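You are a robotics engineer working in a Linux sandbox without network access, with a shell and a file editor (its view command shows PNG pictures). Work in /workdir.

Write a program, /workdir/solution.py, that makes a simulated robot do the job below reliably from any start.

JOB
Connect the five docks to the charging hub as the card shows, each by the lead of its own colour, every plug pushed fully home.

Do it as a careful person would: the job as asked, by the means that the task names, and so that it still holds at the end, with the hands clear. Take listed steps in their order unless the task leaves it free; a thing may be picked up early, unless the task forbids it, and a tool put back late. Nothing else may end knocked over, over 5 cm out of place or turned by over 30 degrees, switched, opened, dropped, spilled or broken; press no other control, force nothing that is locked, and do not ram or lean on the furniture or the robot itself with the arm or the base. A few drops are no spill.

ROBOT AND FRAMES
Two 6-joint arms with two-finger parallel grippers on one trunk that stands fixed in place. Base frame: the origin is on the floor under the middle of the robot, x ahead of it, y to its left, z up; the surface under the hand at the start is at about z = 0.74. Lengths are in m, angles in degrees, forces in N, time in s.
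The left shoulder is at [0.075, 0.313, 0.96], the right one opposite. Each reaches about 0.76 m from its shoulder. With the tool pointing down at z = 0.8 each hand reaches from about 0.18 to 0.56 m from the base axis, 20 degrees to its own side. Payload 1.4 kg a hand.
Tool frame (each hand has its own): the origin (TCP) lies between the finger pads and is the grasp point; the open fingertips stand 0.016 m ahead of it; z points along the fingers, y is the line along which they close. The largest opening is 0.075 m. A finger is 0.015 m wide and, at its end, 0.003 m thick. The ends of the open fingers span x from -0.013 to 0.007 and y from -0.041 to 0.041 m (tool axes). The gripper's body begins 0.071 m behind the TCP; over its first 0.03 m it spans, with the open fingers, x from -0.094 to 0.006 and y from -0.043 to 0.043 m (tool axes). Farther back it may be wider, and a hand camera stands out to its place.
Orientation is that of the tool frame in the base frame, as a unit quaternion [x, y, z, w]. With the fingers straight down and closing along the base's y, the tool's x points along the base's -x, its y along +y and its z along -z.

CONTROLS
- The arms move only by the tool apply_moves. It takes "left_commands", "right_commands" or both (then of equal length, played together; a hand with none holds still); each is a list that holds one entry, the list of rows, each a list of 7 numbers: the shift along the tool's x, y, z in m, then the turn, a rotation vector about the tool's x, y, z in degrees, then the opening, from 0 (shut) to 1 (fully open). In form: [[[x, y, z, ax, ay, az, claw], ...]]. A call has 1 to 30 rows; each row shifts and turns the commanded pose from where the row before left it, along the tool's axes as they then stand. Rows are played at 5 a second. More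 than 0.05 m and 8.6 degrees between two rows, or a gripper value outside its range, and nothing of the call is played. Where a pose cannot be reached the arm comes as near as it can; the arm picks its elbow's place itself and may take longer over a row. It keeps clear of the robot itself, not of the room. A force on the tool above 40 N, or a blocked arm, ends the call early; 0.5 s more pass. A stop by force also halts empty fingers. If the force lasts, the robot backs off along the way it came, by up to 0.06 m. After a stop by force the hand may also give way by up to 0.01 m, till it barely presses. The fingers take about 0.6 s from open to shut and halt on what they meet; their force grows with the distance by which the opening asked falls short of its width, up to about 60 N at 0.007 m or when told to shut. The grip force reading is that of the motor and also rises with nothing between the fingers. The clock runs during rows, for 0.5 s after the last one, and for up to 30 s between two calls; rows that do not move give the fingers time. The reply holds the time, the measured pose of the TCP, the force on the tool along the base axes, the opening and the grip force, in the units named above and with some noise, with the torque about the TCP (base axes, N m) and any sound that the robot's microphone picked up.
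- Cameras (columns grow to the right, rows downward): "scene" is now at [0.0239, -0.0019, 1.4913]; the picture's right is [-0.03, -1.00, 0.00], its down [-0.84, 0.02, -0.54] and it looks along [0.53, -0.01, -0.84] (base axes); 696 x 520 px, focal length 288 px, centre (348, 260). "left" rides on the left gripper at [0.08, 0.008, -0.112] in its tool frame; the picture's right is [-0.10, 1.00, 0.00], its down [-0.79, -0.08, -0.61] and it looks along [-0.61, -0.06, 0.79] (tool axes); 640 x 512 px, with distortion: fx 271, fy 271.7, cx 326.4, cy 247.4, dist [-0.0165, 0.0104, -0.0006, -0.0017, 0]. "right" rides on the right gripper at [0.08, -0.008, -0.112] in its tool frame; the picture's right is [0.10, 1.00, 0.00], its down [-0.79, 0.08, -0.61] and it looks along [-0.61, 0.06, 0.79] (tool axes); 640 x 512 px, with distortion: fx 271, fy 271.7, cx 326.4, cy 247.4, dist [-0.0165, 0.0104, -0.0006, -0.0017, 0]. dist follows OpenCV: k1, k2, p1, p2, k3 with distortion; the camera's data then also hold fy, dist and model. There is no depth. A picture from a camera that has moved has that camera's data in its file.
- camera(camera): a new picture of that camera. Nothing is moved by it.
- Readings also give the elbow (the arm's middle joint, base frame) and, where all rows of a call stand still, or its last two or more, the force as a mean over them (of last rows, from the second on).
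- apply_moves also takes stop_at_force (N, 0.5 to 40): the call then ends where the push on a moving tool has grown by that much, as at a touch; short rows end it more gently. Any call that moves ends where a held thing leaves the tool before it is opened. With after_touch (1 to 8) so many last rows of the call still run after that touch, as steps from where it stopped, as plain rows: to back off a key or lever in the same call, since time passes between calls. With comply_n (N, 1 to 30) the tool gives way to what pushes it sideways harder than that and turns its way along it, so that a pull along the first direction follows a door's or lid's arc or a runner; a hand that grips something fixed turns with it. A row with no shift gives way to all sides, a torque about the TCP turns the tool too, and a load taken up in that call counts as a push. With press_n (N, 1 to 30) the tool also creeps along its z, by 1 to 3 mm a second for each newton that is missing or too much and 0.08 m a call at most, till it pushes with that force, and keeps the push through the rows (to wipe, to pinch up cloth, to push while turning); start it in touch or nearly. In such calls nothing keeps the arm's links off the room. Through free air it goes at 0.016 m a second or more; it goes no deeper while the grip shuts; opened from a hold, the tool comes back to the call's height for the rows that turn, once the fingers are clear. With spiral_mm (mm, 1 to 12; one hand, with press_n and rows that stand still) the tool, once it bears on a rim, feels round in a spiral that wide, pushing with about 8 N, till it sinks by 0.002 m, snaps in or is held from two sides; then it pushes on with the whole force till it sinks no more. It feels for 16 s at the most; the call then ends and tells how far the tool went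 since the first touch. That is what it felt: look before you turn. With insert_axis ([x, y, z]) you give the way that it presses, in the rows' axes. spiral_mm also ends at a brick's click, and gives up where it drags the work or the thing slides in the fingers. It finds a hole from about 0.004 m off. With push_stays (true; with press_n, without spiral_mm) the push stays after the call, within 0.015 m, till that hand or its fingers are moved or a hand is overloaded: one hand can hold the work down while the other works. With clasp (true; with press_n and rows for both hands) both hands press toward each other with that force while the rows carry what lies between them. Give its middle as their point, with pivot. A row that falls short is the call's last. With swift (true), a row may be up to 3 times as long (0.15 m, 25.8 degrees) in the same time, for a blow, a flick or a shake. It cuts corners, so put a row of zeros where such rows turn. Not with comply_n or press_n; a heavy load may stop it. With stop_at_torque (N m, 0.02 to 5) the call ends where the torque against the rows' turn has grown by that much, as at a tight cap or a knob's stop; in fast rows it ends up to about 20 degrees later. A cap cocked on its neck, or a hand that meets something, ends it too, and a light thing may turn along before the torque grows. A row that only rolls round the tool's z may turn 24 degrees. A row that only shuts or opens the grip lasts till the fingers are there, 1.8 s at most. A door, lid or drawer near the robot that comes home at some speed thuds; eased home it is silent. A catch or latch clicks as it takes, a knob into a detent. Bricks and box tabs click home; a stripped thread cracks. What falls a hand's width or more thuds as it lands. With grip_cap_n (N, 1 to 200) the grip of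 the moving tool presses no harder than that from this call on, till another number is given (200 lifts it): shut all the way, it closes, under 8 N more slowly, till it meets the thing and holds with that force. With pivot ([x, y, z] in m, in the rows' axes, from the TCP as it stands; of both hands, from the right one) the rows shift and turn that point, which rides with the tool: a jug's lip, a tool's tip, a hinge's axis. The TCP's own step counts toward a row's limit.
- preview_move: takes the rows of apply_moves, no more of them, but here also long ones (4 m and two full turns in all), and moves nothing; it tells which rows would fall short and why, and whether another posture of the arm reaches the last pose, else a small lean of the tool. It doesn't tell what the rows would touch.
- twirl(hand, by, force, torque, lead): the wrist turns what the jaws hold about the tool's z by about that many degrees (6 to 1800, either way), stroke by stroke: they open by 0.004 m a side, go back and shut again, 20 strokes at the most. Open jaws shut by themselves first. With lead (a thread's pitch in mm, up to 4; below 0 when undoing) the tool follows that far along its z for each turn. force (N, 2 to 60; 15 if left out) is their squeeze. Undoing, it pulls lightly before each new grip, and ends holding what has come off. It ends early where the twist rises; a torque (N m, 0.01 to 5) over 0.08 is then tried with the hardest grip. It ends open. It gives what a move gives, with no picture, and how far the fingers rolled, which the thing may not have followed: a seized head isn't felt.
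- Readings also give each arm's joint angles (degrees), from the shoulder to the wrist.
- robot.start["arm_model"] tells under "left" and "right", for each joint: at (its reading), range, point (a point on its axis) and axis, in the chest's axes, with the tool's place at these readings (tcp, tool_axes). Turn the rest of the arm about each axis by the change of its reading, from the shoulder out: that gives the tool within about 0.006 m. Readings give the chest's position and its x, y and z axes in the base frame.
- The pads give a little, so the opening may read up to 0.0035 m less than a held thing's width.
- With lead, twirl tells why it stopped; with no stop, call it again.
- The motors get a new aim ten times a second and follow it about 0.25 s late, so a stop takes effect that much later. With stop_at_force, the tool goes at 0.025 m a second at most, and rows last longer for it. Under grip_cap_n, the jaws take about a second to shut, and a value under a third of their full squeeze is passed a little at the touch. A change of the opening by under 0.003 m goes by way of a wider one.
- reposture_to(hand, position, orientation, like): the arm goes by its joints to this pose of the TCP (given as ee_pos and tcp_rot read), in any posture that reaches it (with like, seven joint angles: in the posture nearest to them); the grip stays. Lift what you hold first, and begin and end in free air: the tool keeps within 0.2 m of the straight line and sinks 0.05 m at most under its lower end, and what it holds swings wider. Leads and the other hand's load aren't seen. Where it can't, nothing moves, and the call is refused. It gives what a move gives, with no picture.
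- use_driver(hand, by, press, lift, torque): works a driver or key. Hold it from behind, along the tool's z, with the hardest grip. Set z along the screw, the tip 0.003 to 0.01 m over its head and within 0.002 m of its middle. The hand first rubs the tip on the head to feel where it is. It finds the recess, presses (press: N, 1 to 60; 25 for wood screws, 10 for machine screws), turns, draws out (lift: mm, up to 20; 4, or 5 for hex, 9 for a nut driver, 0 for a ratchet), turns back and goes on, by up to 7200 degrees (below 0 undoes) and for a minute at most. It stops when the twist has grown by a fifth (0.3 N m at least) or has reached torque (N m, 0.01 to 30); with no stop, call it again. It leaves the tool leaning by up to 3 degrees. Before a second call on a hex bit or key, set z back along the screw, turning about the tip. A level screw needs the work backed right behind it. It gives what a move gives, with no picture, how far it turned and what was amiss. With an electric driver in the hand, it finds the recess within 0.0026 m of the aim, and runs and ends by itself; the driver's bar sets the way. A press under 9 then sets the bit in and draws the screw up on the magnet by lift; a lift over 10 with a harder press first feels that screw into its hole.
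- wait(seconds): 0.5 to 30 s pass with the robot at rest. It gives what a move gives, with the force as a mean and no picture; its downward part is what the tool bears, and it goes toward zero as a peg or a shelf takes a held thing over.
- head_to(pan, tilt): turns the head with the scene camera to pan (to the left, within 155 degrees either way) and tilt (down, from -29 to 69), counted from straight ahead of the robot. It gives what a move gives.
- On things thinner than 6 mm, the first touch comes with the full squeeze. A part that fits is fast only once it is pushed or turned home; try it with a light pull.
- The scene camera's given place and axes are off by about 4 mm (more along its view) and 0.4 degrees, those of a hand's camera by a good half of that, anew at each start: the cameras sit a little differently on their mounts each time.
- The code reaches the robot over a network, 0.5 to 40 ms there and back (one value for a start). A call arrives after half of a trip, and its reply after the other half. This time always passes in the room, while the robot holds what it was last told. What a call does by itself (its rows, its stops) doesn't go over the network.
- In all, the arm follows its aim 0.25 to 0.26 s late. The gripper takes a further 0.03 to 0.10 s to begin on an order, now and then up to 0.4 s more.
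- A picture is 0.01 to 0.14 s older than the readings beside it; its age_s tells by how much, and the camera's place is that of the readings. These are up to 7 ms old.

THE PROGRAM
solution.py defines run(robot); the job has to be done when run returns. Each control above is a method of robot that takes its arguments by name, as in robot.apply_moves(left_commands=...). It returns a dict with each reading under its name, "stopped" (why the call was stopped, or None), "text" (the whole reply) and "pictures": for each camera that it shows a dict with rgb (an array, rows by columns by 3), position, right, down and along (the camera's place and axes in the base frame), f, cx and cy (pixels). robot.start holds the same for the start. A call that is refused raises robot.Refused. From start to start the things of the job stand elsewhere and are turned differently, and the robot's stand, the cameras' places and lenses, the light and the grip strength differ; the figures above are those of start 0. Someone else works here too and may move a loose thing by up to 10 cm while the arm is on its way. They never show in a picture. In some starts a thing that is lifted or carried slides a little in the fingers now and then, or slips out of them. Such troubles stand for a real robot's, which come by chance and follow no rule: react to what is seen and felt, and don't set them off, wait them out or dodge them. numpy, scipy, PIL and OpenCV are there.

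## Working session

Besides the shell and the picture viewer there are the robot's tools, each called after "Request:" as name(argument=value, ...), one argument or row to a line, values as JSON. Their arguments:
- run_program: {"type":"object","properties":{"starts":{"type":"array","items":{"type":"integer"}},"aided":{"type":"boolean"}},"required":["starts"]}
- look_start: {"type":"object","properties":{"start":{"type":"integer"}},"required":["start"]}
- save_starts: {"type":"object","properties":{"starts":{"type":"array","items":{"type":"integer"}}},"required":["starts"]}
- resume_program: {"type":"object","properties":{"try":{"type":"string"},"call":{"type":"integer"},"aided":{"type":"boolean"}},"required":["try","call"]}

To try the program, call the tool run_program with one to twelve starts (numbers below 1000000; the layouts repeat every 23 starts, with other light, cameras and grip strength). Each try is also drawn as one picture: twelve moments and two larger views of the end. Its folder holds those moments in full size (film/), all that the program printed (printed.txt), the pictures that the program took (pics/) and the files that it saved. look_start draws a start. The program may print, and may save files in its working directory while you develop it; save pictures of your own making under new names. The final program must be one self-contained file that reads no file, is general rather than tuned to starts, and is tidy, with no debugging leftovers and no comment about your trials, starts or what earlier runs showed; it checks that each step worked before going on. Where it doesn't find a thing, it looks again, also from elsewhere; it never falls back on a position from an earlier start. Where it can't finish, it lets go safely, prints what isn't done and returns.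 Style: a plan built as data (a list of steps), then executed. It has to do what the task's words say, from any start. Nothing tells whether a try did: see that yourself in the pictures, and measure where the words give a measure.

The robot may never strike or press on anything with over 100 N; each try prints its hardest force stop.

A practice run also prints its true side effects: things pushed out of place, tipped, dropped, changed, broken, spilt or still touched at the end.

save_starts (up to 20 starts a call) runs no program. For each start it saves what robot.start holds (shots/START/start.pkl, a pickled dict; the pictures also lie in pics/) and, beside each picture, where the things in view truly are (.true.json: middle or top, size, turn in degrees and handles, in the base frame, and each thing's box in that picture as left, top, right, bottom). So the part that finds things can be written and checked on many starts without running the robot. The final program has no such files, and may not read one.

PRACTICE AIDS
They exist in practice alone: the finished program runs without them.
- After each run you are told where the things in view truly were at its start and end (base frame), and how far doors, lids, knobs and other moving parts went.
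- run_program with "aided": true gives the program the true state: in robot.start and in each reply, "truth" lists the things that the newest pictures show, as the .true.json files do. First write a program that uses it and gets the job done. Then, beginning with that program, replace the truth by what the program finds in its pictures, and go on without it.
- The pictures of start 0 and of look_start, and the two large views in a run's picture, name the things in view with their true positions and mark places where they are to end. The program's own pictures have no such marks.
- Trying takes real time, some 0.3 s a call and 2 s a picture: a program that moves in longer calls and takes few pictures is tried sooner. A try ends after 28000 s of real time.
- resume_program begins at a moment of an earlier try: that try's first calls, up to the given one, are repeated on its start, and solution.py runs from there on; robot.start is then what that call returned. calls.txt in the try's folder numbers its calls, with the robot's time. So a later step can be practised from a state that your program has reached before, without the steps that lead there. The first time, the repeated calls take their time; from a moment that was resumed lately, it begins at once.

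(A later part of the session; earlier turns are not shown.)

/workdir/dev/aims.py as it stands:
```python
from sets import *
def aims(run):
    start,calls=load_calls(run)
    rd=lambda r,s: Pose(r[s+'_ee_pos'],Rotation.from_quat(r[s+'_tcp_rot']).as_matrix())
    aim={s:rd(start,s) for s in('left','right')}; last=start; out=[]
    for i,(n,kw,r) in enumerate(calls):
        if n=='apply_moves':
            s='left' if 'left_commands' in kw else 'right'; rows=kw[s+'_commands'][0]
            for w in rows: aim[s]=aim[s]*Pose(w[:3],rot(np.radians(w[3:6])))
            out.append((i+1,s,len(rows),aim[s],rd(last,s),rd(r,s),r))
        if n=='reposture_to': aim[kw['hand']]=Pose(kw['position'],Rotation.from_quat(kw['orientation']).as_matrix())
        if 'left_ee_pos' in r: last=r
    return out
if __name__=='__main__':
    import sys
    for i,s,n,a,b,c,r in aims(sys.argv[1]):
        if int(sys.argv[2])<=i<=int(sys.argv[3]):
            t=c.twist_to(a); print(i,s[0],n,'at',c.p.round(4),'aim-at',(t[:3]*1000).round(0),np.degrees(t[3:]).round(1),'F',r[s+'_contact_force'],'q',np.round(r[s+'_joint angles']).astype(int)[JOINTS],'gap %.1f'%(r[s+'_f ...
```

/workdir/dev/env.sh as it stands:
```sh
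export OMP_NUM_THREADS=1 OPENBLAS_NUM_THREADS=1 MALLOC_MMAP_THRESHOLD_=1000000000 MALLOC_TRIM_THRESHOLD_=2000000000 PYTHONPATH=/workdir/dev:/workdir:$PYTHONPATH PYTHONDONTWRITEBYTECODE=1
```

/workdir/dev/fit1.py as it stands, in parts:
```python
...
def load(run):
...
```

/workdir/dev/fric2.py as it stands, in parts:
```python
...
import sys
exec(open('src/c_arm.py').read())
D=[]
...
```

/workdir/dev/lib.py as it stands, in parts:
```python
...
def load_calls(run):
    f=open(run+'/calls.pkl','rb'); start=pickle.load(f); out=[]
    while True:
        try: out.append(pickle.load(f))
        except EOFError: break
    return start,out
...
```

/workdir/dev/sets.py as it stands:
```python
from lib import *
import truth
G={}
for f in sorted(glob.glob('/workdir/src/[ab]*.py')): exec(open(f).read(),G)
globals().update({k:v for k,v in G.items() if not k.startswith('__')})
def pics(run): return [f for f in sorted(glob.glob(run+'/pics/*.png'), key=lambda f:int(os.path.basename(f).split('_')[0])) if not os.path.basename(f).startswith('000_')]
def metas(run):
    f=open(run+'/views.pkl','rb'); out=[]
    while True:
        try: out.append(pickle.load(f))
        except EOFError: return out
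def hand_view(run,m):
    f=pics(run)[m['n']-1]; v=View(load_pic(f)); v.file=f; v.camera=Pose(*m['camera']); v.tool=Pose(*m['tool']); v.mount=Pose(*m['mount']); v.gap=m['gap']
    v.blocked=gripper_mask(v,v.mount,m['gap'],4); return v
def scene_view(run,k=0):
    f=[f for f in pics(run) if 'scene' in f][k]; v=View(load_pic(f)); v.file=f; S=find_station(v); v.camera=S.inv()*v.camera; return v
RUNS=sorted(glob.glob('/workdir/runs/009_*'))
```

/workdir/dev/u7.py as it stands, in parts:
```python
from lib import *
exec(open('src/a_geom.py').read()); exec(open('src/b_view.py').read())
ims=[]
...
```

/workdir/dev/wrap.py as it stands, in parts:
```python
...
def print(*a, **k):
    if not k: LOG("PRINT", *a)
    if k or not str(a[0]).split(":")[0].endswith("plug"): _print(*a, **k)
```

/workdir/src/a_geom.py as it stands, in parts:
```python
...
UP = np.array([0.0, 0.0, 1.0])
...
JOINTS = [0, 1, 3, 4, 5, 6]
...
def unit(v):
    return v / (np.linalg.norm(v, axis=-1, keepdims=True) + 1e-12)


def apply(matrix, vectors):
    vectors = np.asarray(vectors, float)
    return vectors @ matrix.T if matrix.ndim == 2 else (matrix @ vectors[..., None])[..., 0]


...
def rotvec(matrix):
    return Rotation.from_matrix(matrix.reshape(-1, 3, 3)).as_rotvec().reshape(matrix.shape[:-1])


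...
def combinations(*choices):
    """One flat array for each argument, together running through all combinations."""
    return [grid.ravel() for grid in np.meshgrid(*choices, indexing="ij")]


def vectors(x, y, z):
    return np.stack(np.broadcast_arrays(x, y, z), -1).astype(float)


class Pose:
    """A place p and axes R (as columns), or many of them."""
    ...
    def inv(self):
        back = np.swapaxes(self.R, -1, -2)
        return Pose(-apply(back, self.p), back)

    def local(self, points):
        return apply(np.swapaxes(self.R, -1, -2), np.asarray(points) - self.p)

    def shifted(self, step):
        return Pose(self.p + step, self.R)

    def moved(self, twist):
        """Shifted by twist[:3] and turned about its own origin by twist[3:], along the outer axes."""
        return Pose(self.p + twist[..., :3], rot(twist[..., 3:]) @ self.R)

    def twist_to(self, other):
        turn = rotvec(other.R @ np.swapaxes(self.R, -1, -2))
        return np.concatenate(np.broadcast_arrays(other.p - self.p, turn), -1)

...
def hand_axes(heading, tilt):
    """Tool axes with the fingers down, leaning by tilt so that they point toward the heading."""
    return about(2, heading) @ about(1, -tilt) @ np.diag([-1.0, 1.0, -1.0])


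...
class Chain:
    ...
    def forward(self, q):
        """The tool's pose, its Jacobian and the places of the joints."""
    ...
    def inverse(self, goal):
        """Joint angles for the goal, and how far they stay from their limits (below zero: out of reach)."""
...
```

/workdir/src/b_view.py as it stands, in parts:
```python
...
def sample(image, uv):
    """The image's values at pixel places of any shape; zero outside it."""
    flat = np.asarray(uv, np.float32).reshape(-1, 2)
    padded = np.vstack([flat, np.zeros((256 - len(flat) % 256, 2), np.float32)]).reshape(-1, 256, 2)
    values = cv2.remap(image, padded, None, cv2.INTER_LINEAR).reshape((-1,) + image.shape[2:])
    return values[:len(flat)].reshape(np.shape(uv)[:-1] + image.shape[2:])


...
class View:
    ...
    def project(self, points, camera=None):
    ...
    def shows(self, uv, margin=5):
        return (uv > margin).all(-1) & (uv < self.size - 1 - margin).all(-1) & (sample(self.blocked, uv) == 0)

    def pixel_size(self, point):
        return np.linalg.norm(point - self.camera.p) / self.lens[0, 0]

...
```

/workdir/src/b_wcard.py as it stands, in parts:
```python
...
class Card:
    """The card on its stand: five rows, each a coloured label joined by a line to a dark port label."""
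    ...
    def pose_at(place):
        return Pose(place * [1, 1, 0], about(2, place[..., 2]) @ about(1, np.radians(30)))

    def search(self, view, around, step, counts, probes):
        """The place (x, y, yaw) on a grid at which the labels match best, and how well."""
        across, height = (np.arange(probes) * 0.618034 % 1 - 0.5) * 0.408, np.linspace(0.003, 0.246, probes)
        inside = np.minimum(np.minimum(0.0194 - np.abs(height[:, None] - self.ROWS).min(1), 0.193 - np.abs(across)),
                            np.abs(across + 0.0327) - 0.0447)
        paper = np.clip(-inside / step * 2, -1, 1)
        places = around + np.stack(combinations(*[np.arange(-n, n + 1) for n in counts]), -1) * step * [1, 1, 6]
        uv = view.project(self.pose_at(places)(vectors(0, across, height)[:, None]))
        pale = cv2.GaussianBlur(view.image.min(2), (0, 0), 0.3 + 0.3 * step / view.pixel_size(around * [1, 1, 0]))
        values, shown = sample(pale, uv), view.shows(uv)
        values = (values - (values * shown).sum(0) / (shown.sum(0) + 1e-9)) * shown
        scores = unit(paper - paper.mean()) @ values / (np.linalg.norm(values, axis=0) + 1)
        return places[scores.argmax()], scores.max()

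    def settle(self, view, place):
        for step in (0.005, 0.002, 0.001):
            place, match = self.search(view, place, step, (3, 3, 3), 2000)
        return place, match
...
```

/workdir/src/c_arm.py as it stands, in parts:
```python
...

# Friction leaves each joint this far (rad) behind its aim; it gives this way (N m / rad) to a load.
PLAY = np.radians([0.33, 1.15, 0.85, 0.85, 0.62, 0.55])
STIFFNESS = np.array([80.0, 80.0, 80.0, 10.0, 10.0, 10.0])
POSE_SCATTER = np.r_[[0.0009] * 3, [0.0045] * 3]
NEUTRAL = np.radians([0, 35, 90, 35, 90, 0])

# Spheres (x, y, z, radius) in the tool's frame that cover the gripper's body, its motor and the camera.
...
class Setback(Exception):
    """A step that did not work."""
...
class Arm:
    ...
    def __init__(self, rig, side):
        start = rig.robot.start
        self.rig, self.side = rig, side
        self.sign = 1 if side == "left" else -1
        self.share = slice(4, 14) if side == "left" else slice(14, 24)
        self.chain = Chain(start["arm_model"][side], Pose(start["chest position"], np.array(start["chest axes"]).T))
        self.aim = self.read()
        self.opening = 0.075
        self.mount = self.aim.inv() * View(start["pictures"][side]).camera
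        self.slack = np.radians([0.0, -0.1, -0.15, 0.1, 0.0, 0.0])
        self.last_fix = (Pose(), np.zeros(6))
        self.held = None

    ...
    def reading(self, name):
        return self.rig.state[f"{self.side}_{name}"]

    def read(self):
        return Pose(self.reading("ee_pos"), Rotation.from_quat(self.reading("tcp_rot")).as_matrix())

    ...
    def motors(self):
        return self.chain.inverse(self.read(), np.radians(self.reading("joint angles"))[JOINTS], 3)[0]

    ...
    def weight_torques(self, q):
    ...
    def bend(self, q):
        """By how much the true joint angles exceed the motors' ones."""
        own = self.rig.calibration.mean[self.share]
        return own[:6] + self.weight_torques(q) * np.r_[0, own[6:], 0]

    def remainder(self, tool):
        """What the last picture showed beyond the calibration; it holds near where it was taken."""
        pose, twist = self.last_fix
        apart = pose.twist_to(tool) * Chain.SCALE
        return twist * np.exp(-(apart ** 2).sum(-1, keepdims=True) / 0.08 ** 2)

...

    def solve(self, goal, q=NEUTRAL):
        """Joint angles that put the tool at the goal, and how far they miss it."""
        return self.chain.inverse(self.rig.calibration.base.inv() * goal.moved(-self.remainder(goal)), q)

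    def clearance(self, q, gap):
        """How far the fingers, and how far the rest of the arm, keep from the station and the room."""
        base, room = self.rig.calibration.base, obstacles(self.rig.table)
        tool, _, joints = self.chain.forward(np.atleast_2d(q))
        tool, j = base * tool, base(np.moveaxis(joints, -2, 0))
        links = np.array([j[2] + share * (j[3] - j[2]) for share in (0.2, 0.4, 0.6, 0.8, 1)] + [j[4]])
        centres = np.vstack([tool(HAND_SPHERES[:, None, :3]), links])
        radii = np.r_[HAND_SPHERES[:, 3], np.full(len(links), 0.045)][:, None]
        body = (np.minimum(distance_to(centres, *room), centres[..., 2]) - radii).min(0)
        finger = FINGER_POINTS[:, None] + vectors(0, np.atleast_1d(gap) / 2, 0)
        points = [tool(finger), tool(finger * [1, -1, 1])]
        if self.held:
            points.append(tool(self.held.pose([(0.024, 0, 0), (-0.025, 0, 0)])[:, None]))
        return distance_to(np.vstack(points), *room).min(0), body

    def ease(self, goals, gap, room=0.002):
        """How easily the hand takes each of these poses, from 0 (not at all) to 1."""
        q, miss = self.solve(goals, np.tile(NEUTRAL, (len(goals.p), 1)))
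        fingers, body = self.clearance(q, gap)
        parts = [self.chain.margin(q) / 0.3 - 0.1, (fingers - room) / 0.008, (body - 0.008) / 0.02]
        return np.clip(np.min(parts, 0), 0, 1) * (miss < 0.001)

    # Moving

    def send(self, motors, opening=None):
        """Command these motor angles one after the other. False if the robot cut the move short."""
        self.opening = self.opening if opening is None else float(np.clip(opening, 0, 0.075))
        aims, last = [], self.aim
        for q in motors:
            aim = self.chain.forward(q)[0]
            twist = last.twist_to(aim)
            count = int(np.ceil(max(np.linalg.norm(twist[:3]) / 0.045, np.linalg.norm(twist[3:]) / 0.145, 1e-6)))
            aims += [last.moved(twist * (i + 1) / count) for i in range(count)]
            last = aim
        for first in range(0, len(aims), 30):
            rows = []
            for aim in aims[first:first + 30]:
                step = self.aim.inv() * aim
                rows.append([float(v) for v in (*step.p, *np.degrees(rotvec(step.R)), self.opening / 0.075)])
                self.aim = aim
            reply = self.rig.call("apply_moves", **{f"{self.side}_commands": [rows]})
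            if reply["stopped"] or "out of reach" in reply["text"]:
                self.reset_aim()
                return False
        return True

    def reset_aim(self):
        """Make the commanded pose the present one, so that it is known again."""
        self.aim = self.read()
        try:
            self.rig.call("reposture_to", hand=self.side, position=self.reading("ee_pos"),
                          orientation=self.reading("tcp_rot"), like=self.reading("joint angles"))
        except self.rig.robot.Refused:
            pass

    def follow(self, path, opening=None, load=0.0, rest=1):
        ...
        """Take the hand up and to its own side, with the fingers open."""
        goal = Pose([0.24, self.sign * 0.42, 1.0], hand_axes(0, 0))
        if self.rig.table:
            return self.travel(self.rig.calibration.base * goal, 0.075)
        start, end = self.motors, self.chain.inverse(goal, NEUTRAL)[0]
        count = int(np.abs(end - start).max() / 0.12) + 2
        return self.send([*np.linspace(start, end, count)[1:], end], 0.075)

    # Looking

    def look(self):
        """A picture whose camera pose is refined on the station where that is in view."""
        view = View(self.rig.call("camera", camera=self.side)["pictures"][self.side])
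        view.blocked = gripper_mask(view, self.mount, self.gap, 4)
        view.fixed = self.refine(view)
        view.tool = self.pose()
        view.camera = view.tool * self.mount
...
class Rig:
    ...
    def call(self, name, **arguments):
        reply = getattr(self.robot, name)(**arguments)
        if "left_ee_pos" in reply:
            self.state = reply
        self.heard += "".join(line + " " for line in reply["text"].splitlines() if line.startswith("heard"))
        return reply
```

View /workdir/dev/v.png

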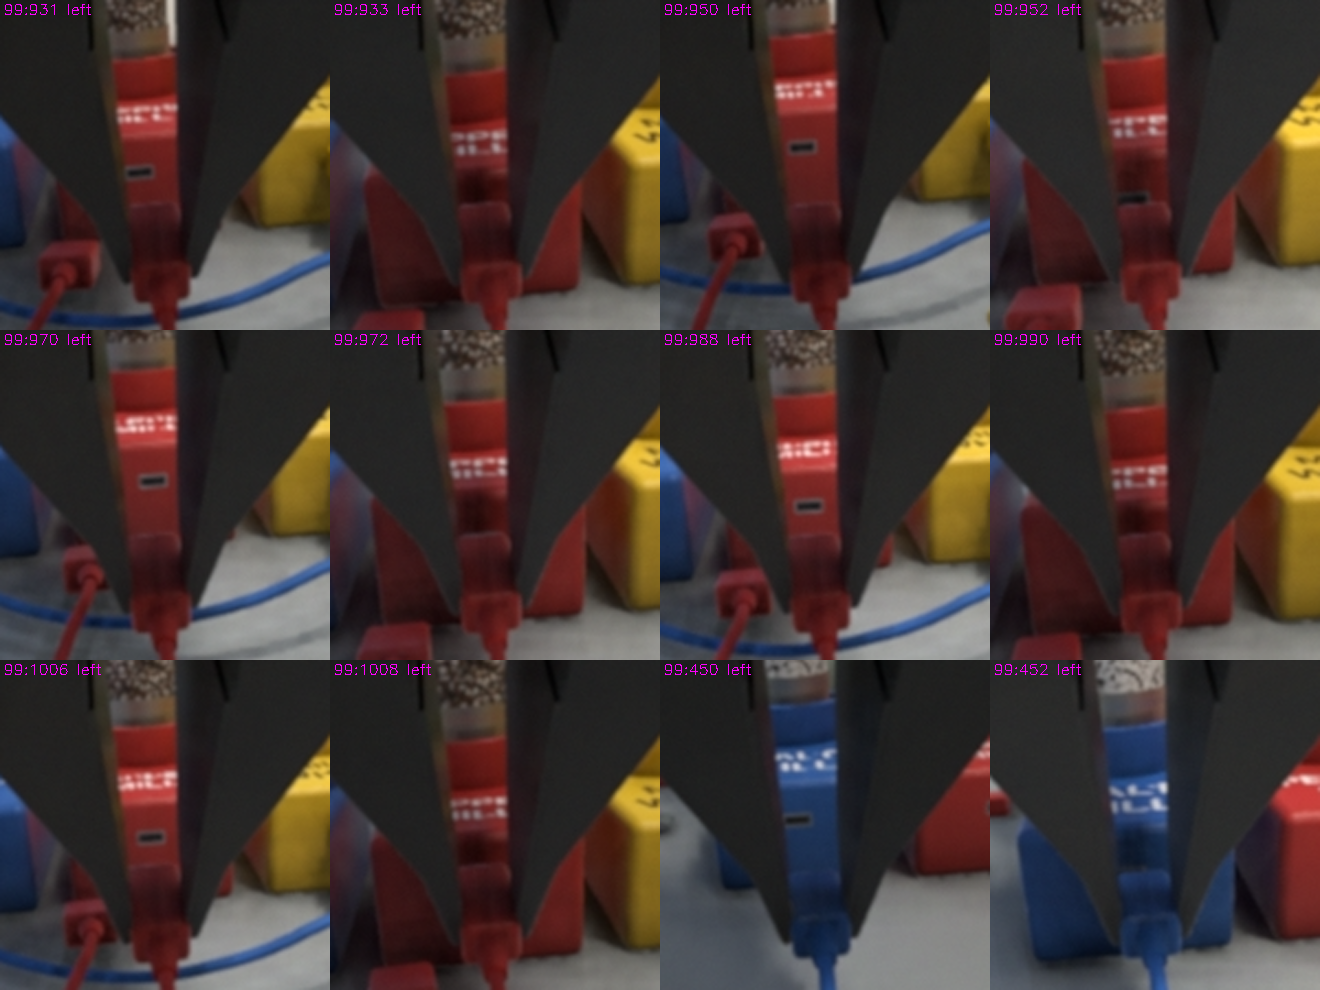

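```bash
cd /workdir; . dev/env.sh; python - <<'EOF'
s=open('src/c_arm.py').read()
a=s.index('# Friction leaves'); b=s.index('POSE_SCATTER =')
s=s[:a]+'''# Friction leaves a joint behind its aim by PLAY, and by DRAG for each N m that it carries.
PLAY = np.radians([0.36, 0.39, 0.39, 0.65, 0.74, 0.78])
DRAG = np.radians([0, 0.1, 0.1, 0.24, 0, 0])
STIFFNESS = np.array([80.0, 80.0, 80.0, 10.0, 10.0, 10.0])
'''+s[b:]
s=s.replace("NEUTRAL = np.radians([0, 35, 90, 35, 90, 0])\n","")
s=s.replace('''        self.slack = np.radians([0.0, -0.1, -0.15, 0.1, 0.0, 0.0])
''','''        self.aim_known = True
        self.lags = np.zeros((2, 6))
''')
s=s.replace('''        return self.chain.inverse(self.read(), np.radians(self.reading("joint angles"))[JOINTS], 3)[0]''','''        return self.chain.inverse(self.read())[0]''')
a=s.index('    def solve(self'); b=s.index('    def clearance(')
s=s[:a]+'''    def solve(self, goal):
        """Joint angles that put the tool at the goal, and how far they stay from their limits."""
        return self.chain.inverse(self.rig.calibration.base.inv() * goal.moved(-self.remainder(goal)))

    def within_reach(self, pose):
        """The pose, with the fingers leaning away from the shoulder as far as it takes to reach it."""
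        away = pose.p - self.rig.calibration.base(self.chain.points[0])
        turn = rotvec(hand_axes(np.arctan2(away[1], away[0]), np.radians(55)) @ pose.R.T)
        options = pose.moved(np.linspace(0, 1, 21)[:, None] * np.r_[0, 0, 0, turn])
        return options[np.minimum(self.solve(options)[1], 0.1).argmax()]

'''+s[b:]
a=s.index('    def ease(self'); b=s.index('    # Looking')
s=s[:a]+'''    def ease(self, goals, gap, room=0.002):
        """How easily the hand takes each of these poses, from 0 (not at all) to 1."""
        q, margin = self.solve(goals)
        ease, gap = np.clip(margin / 0.25 - 0.15, 0, 1), np.broadcast_to(gap, margin.shape)
        reached = np.nonzero(ease)[0]
        for part in np.split(reached, np.arange(100, len(reached), 100)):
            if len(part):
                fingers, body = self.clearance(q[part], gap[part])
                ease[part] = np.clip(np.minimum((fingers - room) / 0.008, (body - 0.008) / 0.02), 0, ease[part])
        return ease

    # Moving

    def send(self, motors, opening=None):
        """Command these motor angles one after the other. False if the robot cut the move short."""
        self.opening = self.opening if opening is None else float(np.clip(opening, 0, 0.075))
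        aims, last = [], self.aim
        for q in motors:
            aim = self.chain.forward(q)[0]
            twist = last.twist_to(aim)
            count = int(np.ceil(max(np.linalg.norm(twist[:3]) / 0.048, np.linalg.norm(twist[3:]) / 0.148, 1e-6)))
            aims += [last.moved(twist * (i + 1) / count) for i in range(count)]
            last = aim
        for first in range(0, len(aims), 30):
            rows = []
            for aim in aims[first:first + 30]:
                step = self.aim.inv() * aim
                rows.append([float(v) for v in (*step.p, *np.degrees(rotvec(step.R)), self.opening / 0.075)])
                self.aim = aim
            reply = self.rig.call("apply_moves", **{f"{self.side}_commands": [rows]})
            if reply["stopped"] or "out of reach" in reply["text"]:
                self.aim, self.aim_known = self.read(), False
                return False
        return True

    def regain_aim(self):
        """After a stop the commanded pose is only roughly known; a move to a given pose makes it exact again."""
        if not self.aim_known:
            base = self.rig.calibration.base
            goal = base.inv() * self.within_reach(base * self.read().shifted(0.03 * UP))
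            try:
                self.rig.call("reposture_to", hand=self.side, position=goal.p.tolist(),
                              orientation=Rotation.from_matrix(goal.R).as_quat().tolist(), like=self.reading("joint angles"))
                self.aim, self.aim_known = goal, True
            except self.rig.robot.Refused:
                pass

    def follow(self, path, opening=None, torques=0.0, free=True):
        """Move along joint angles, leading each joint by its friction and by the torques it is to exert.

        Where the move is free of contact, what each joint falls short is learnt for the next moves."""
        start, lead = self.q, np.zeros_like(path) + torques / STIFFNESS
        self.lags *= np.exp(-np.abs(path - start).max() / 2)
        ways = [np.zeros(6)]
        for step in np.diff(np.vstack([start, path + lead]), axis=0):
            ways.append(np.clip(ways[-1] + step / 0.003, -1, 1))
        ways = np.array(ways[1:])
        shares = (1 + np.multiply.outer([-1, 1], ways)) / 2
        lead += ways * (PLAY + DRAG * np.abs(self.weight_torques(path))) + (shares * self.lags[:, None]).sum(0)
        motors = path - self.bend(path)
        aims = np.clip(motors + lead, *(self.chain.limits + [0.005, -0.005]).T)
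        if not self.send([*aims, aims[-1]], opening):
            return False
        if free:
            self.lags = np.clip(self.lags + 0.7 * shares[:, -1] * (motors[-1] - self.motors), -0.025, 0.025)
        return True

    def lines(self, q, goals, step):
        """Joint angles along straight lines from q through the goals, slowing down at the end."""
        path = [q]
        for goal in goals:
            q, end = path[-1], self.solve(goal)[0]
            start = self.pose(q).p
            count = int(np.ceil(max(np.linalg.norm(goal.p - start) / step, np.abs(end - q).max() / 0.13, 1e-6)))
            shares = np.r_[np.arange(1, count), [count - 0.3] * (goal is goals[-1]), count][:, None] / count
            path += list(self.solve(Pose(start + shares * (goal.p - start), self.pose(q + shares * (end - q)).R))[0])
        return np.array(path[1:])

    def go(self, *goals, opening=None, step=0.012, free=True):
        """Move in straight lines through the goals."""
        return self.follow(self.lines(self.q, goals, step), opening, free=free)

    def routes(self, q, goal, lift):
        """Ways from q to the goal, as lists of poses: straight, or by the lanes before and beside the station."""
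        start = self.pose(q)
        height = max(start.p[2], goal.p[2], lift * (np.linalg.norm((goal.p - start.p)[:2]) > 0.04))
        lane, front = SIDE_LANE[self.side], -0.11

        def entry(end):
            x, y, _ = end.p
            return Pose([x, lane, height] if x > 0.02 else [min(x, front), y, height], end.R)

        rise, fall = (Pose([*end.p[:2], height], end.R) for end in (start, goal))
        corner = Pose([front, lane, height], self.pose((q + self.solve(goal)[0]) / 2).R)
        if min(start.p[2], goal.p[2]) >= lift:
            yield [goal]
        for chosen in zip(*combinations(*[(False, True)] * 3)):
            vias = [rise] + [via for via, wanted in zip((entry(start), corner, entry(goal)), chosen) if wanted] + [fall]
            yield [self.within_reach(via) for via in vias
                   if min(np.linalg.norm(via.p - end.p) for end in (start, goal)) > 0.008] + [goal]

    def route(self, q, goal, gap, step, lift):
        """The shortest way to the goal that keeps clear, as joint angles."""
        best, least = None, np.inf
        for poses in self.routes(q, goal, lift):
            path = np.vstack([q, self.lines(q, poses, step)])
            places = self.pose(path).p
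            fingers, body = self.clearance(path, gap)
            room = np.minimum(np.minimum(fingers, places[:, 2] - 0.016) + 0.008, body)
            wanted = np.minimum(*[room[i] + 0.15 * np.linalg.norm(places - places[i], axis=1) for i in (0, -1)])
            cramped = (np.minimum(wanted, 0.03) - room).max()
            if room.min() > min(room[0], room[-1], 0.008) - 0.004 and len(path) + 1500 * cramped < least:
                best, least = path[1:], len(path) + 1500 * cramped
                if cramped < 0.002:
                    break
        if best is None:
            raise Setback(f"the {self.side} arm finds no clear way to {goal.p.round(2)}")
        return best

    def travel(self, *goals, opening=None, step=0.04, lift=0.1):
        """Move through the goals by ways that keep clear; long ways run at the height lift or above."""
        path = [self.q]
        for goal in goals:
            path += list(self.route(path[-1], self.within_reach(goal), max(self.opening, opening or 0, self.gap), step, lift))
        return self.follow(np.array(path[1:]), opening)

    def close(self):
        """Shut the fingers without easing the arm."""
        return self.send([self.chain.inverse(self.aim)[0]] * 3, 0)

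    def open(self, opening):
        """Ease the arm and open the fingers."""
        self.held = None
        return self.send([self.motors + self.lags.mean(0)] * 3, opening)

    def park(self):
        """Take the hand up and to its own side, with the fingers open."""
        goal = Pose([0.24, self.sign * 0.42, 1.0], hand_axes(0, 0))
        if self.rig.table:
            return self.travel(self.rig.calibration.base * goal, opening=0.075)
        start, end = self.motors, self.chain.inverse(goal)[0]
        count = int(np.abs(end - start).max() / 0.12) + 2
        return self.send([*np.linspace(start, end, count)[1:], end], 0.075)

'''+s[b:]
s=s.replace('''POSE_SCATTER = np.r_[[0.0009] * 3, [0.0045] * 3]
''','''POSE_SCATTER = np.r_[[0.0009] * 3, [0.0045] * 3]
SIDE_LANE = {"left": 0.46, "right": -0.38}
''')
open('src/c_arm.py','w').write(s)

s=open('src/b_wcard.py').read()
a=s.index('        uv = view.project(self.pose_at(places)'); b=s.index('        return places[scores.argmax()]')
s=s[:a]+'''        pale = cv2.GaussianBlur(view.image.min(2), (0, 0), 0.3 + 0.3 * step / view.pixel_size(around * [1, 1, 0]))
        scores = []
        for some in np.array_split(places, len(places) * probes // 10000):
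            pose = self.pose_at(some)
            uv = view.project(vectors(0, across, height) @ np.swapaxes(pose.R, 1, 2) + pose.p[:, None])
            values, shown = sample(pale, uv).T, view.shows(uv).T
            values = (values - (values * shown).sum(0) / (shown.sum(0) + 1e-9)) * shown
            scores = np.r_[scores, unit(paper - paper.mean()) @ values / (np.linalg.norm(values, axis=0) + 1)]
'''+s[b:]
open('src/b_wcard.py','w').write(s)
s=open('src/a_geom.py').read()
s=s.replace('''        return apply(np.swapaxes(self.R, -1, -2), np.asarray(points) - self.p)''','''        return apply(np.swapaxes(self.R, -1, -2), np.asarray(points) - self.p)''')
open('src/a_geom.py','w').write(s)
EOF
env -u MALLOC_MMAP_THRESHOLD_ -u MALLOC_TRIM_THRESHOLD_ python - <<'EOF'
from aims import *
import time
t=time.process_time(); v=scene_view('runs/010_start104'); print(time.process_time()-t); t=time.process_time(); c=Card(v); print(time.process_time()-t,c.place,c.match)
EOF
```

```text
0.6074859499999999
0.8895262419999999 [0.24  0.026 0.204] 0.6877596617427874
```

```bash
cd /workdir; . dev/env.sh; python - <<'EOF'
import re,glob,numpy as np
def nums(s): return [float(x) for x in re.findall(r'-?\d+\.?\d*(?:e-?\d+)?',s)]
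for r in sorted(glob.glob('runs/010_*')):
    first=False
    for l in open(r+'/log.txt'):
        w=l.split()
        if len(w)<3: continue
        if w[1]=='hold': what=w[2][0]+w[3][0]+' '+w[5][0]+' t'+l.split('tilt ')[1].split()[0]; first=w[4]=='insert'
        if w[1]=='took': gap=w[3]; tz=nums(l.split('[')[2])[2]
        if w[1]=='held' and first:
            first=False; n=nums(l.split('[')[2]); a=nums(l.split('[')[3])
            if float(w[3])>0.6: print(r[-3:],w[0],what,'gap',gap,'fit',w[3],'dx %.1f dz %.1f pitch %.1f'%(n[0],n[2],a[1]),'tookz %.1f'%tz,'rz',w[-1])
EOF
```

```text
102 [25] yd l t30 gap 13.0 fit 0.68 dx 6.0 dz 1.1 pitch -1.2 tookz 3.5 rz -2.4
102 [39] yd l t30 gap 12.9 fit 0.76 dx 4.3 dz -0.3 pitch 0.3 tookz 0.2 rz -4.9
102 [120] yh r t25 gap 16.9 fit 0.75 dx 2.9 dz -1.2 pitch -1.0 tookz 0.9 rz -2.9
102 [159] bd l t30 gap 12.6 fit 0.76 dx 2.5 dz -1.0 pitch -2.7 tookz 0.2 rz -2.6
102 [234] gd r t30 gap 13.0 fit 0.86 dx 4.5 dz -2.2 pitch -1.8 tookz 0.5 rz -0.5
102 [271] gh r t25 gap 17.1 fit 0.79 dx 3.2 dz -0.0 pitch -0.9 tookz 0.4 rz -3.1
102 [310] od r t30 gap 12.7 fit 0.81 dx 2.2 dz -1.4 pitch -0.3 tookz 1.9 rz -1.1
102 [337] oh r t25 gap 16.7 fit 0.80 dx 3.1 dz -1.6 pitch 0.9 tookz 0.9 rz -3.1
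104 [25] yd l t30 gap 13.0 fit 0.77 dx 3.2 dz -1.0 pitch -1.4 tookz 0.2 rz -3.4
104 [66] gd r t30 gap 12.8 fit 0.74 dx 2.9 dz -0.5 pitch -0.4 tookz 0.7 rz -3.3
104 [115] gh r t40 gap 16.7 fit 0.69 dx 4.1 dz 0.5 pitch 0.5 tookz 4.7 rz -0.3
104 [164] bd l t35 gap 12.9 fit 0.77 dx 1.0 dz 2.1 pitch 1.3 tookz 11.8 rz 4.2
104 [176] bd l t30 gap 12.7 fit 0.76 dx 1.7 dz -0.3 pitch -0.1 tookz 5.2 rz 0.8
104 [225] bh l t25 gap 16.8 fit 0.69 dx 1.7 dz -0.6 pitch 0.7 tookz 1.9 rz -2.1
104 [300] rd l t30 gap 12.7 fit 0.76 dx 4.1 dz -1.9 pitch -2.8 tookz 3.6 rz 2.4
104 [315] rd l t30 gap 12.9 fit 0.63 dx 3.4 dz -1.0 pitch -3.2 tookz 3.6 rz 1.0
104 [347] rh l t25 gap 16.8 fit 0.80 dx -0.2 dz 0.6 pitch 1.4 tookz 0.7 rz -5.2
104 [413] od r t30 gap 13.0 fit 0.80 dx 4.3 dz 0.9 pitch -0.6 tookz 1.4 rz -4.9
104 [442] oh r t25 gap 16.4 fit 0.84 dx 1.1 dz -1.4 pitch -1.6 tookz 1.7 rz -1.3
t92 [25] yd l t30 gap 13.1 fit 0.81 dx -2.3 dz 1.5 pitch 1.0 tookz -0.3 rz -7.1
t92 [49] yh l t20 gap 16.8 fit 0.66 dx 7.7 dz 0.4 pitch -3.0 tookz 2.3 rz -2.1
t92 [75] gd r t30 gap 13.0 fit 0.85 dx 1.8 dz -1.4 pitch -2.1 tookz 0.3 rz -2.6
t92 [111] gh r t25 gap 16.9 fit 0.83 dx 3.7 dz -1.4 pitch -2.0 tookz 0.1 rz -2.9
t92 [207] oh r t30 gap 16.7 fit 0.93 dx 1.8 dz -0.7 pitch -1.9 tookz 1.7 rz -2.1
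t92 [402] bd l t40 gap 12.6 fit 0.63 dx 8.4 dz 0.6 pitch -0.9 tookz 3.7 rz 0.3
t92 [442] bh l t35 gap 16.5 fit 0.83 dx 3.6 dz -1.0 pitch -1.2 tookz -0.3 rz -3.5
t92 [472] od r t35 gap 12.7 fit 0.75 dx 5.4 dz -0.3 pitch -1.6 tookz 4.1 rz 0.5
t99 [26] yd l t30 gap 12.9 fit 0.71 dx 2.3 dz -0.4 pitch -1.2 tookz -0.6 rz -4.5
t99 [240] gd r t30 gap 12.9 fit 0.64 dx 7.5 dz -0.5 pitch -3.9 tookz -1.1 rz -3.2
t99 [270] gh r t20 gap 16.8 fit 0.71 dx 5.9 dz 0.0 pitch -3.2 tookz -1.1 rz -4.3
t99 [297] bd l t30 gap 13.2 fit 0.65 dx 3.0 dz -2.6 pitch -1.7 tookz 1.0 rz 0.6
t99 [309] bd l t40 gap 12.8 fit 0.80 dx 2.2 dz -1.0 pitch -0.0 tookz 0.7 rz -1.6
t99 [324] bd l t30 gap 13.2 fit 0.62 dx 5.4 dz -2.3 pitch -1.2 tookz -0.8 rz -2.4
t99 [336] bd l t40 gap 13.0 fit 0.65 dx 0.4 dz 0.4 pitch -0.5 tookz -0.9 rz -5.1
t99 [384] bd l t30 gap 12.7 fit 0.72 dx 3.3 dz -1.3 pitch -1.7 tookz 0.5 rz -2.5
t99 [478] bh l t25 gap 16.8 fit 0.83 dx 1.2 dz -1.4 pitch 0.5 tookz 1.1 rz -2.0
t99 [585] rh l t25 gap 16.6 fit 0.89 dx 0.2 dz 0.5 pitch -1.6 tookz 2.8 rz -0.8
t99 [788] od r t30 gap 12.9 fit 0.84 dx 2.6 dz -1.7 pitch -2.8 tookz 3.1 rz 1.5
t99 [802] od r t30 gap 12.9 fit 0.70 dx 4.6 dz -1.9 pitch -2.2 tookz 1.0 rz -1.6
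t99 [830] oh r t25 gap 16.5 fit 0.86 dx 4.4 dz -2.8 pitch -1.3 tookz 1.0 rz -1.1
t99 [884] rd l t35 gap 12.8 fit 0.83 dx 1.6 dz 0.6 pitch 0.5 tookz 4.6 rz 0.6
t99 [898] rd l t30 gap 12.9 fit 0.66 dx -5.0 dz 0.8 pitch -0.3 tookz -0.1 rz -6.1
t99 [912] rd l t40 gap 12.9 fit 0.70 dx 0.3 dz -0.6 pitch 1.4 tookz 2.2 rz -3.2
t99 [928] rd l t30 gap 12.8 fit 0.68 dx 2.0 dz -3.2 pitch -1.0 tookz 2.0 rz -0.9
```

```bash
cd /workdir; . dev/env.sh; python - <<'EOF'
from sets import *
S=[pickle.load(open(f,'rb')) for f in glob.glob('shots/*/start.pkl')]+[load_calls(r)[0] for r in glob.glob('runs/0*') if os.path.exists(r+'/calls.pkl')]
for s in('left','right'):
    P=np.array([x[s+'_ee_pos'] for x in S]); print(len(P),P.min(0),P.max(0))
EOF
grep -h "out of reach\|left the\|leaves\|heard" runs/010*/log.txt | grep -v snap | cut -c1-200 | sort | uniq -c | sort -rn | head -20; grep -h "stopped in" runs/010*/log.txt | grep -v blocked | cut -c1-250
```

```text
43 [0.2166 0.1066 0.9723] [0.3424 0.511  1.0297]
43 [ 0.2412 -0.4883  0.9738] [ 0.3182 -0.0137  1.0277]
      1 [868]    !! apply_moves None ['heard: pop', 'stops so far: 23']
      1 [770]    !! apply_moves None ["right hand out of reach, approached as far as the arm can: row 26 (row 26: the arm would meet the robot's body; short by 0.022 m and 0.0 degrees)", 'stops so far: 20']
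      1 [747]    !! apply_moves None ["right hand out of reach, approached as far as the arm can: row 7 (row 7: the arm would meet the robot's body; short by 0.032 m and 2.0 degrees)", 'stops so far: 20']
      1 [742]    !! apply_moves None ["right hand out of reach, approached as far as the arm can: row 27 (row 27: the arm would meet the robot's body; short by 0.019 m and 0.0 degrees)", 'stops so far: 20']
      1 [713]    !! apply_moves None ["right hand out of reach, approached as far as the arm can: row 27 (row 27: the arm would meet the robot's body; short by 0.02 m and 0.0 degrees)", 'stops so far: 20']
      1 [69]    !! apply_moves None ['right hand out of reach, approached as far as the arm can: row 20 (row 20: joint 4 at its end (1 is at the shoulder); short by 0.007 m and 4.0 degrees)']
      1 [691]    !! apply_moves None ["right hand out of reach, approached as far as the arm can: row 1 (row 1: the arm would meet the robot's body; short by 0.007 m and 1.0 degrees)", 'stops so far: 20']
      1 [689]    !! apply_moves None ["right hand out of reach, approached as far as the arm can: row 3 (row 3: the arm would meet the robot's body; short by 0.011 m and 0.0 degrees)", 'stops so far: 20']
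      1 [684]    !! apply_moves None ["right hand out of reach, approached as far as the arm can: row 26 (row 26: the arm would meet the robot's body; short by 0.024 m and 0.0 degrees)", 'stops so far: 20']
      1 [662]    !! apply_moves None ["right hand out of reach, approached as far as the arm can: row 1 (row 1: the arm would meet the robot's body; short by 0.022 m and 2.0 degrees)", 'stops so far: 20']
      1 [660]    !! apply_moves None ["right hand out of reach, approached as far as the arm can: row 1 (row 1: the arm would meet the robot's body; short by 0.011 m and 2.0 degrees)", 'stops so far: 20']
      1 [655]    !! apply_moves None ["right hand out of reach, approached as far as the arm can: row 4 (row 4: the arm would meet the robot's body; short by 0.023 m and 1.0 degrees)", 'stops so far: 20']
      1 [652]    !! apply_moves None ["right hand out of reach, approached as far as the arm can: row 25 (row 25: the arm would meet the robot's body; short by 0.024 m and 0.0 degrees)", 'stops so far: 20']
      1 [63]    !! apply_moves None ["right hand out of reach, approached as far as the arm can: row 1 (row 1: the arm would meet the robot's body; short by 0.011 m and 1.0 degrees)"]
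      1 [61]    !! apply_moves None ["right hand out of reach, approached as far as the arm can: row 1 (row 1: the arm would meet the robot's body; short by 0.013 m and 1.0 degrees)"]
      1 [58]    !! apply_moves None ["right hand out of reach, approached as far as the arm can: row 25 (row 25: the arm would meet the robot's body; short by 0.019 m and 0.0 degrees)"]
      1 [485]    !! apply_moves None ['heard: pop', 'stops so far: 16']
      1 [223]    !! apply_moves None ['right hand out of reach, approached as far as the arm can: row 16 (row 16: joint 4 at its end (1 is at the shoulder); short by 0.004 m and 2.0 degrees)']
      1 [218]    !! apply_moves None ["left hand out of reach, approached as far as the arm can: row 1 (row 1: the arm would meet the robot's body; short by 0.011 m and 4.0 degrees)"]
      1 [216]    !! apply_moves None ["left hand out of reach, approached as far as the arm can: row 2 (row 2: the arm would meet the robot's body; short by 0.007 m and 5.0 degrees)"]
[187]    !! apply_moves stopped in row 2 (left hand): the force on the tool passed its limit at 40 N (the readings are from after the stop); the commanded pose is now the measured one ['stops so far: 8, the hardest at 40 N', 'stopped in row 2 (left h
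[189]    !! apply_moves stopped in row 3 (left hand): the held thing left the tool; the commanded pose is now the measured one ['stops so far: 8, the hardest at 40 N', 'stopped in row 3 (left hand): the held thing left the tool; the commanded pose is
```

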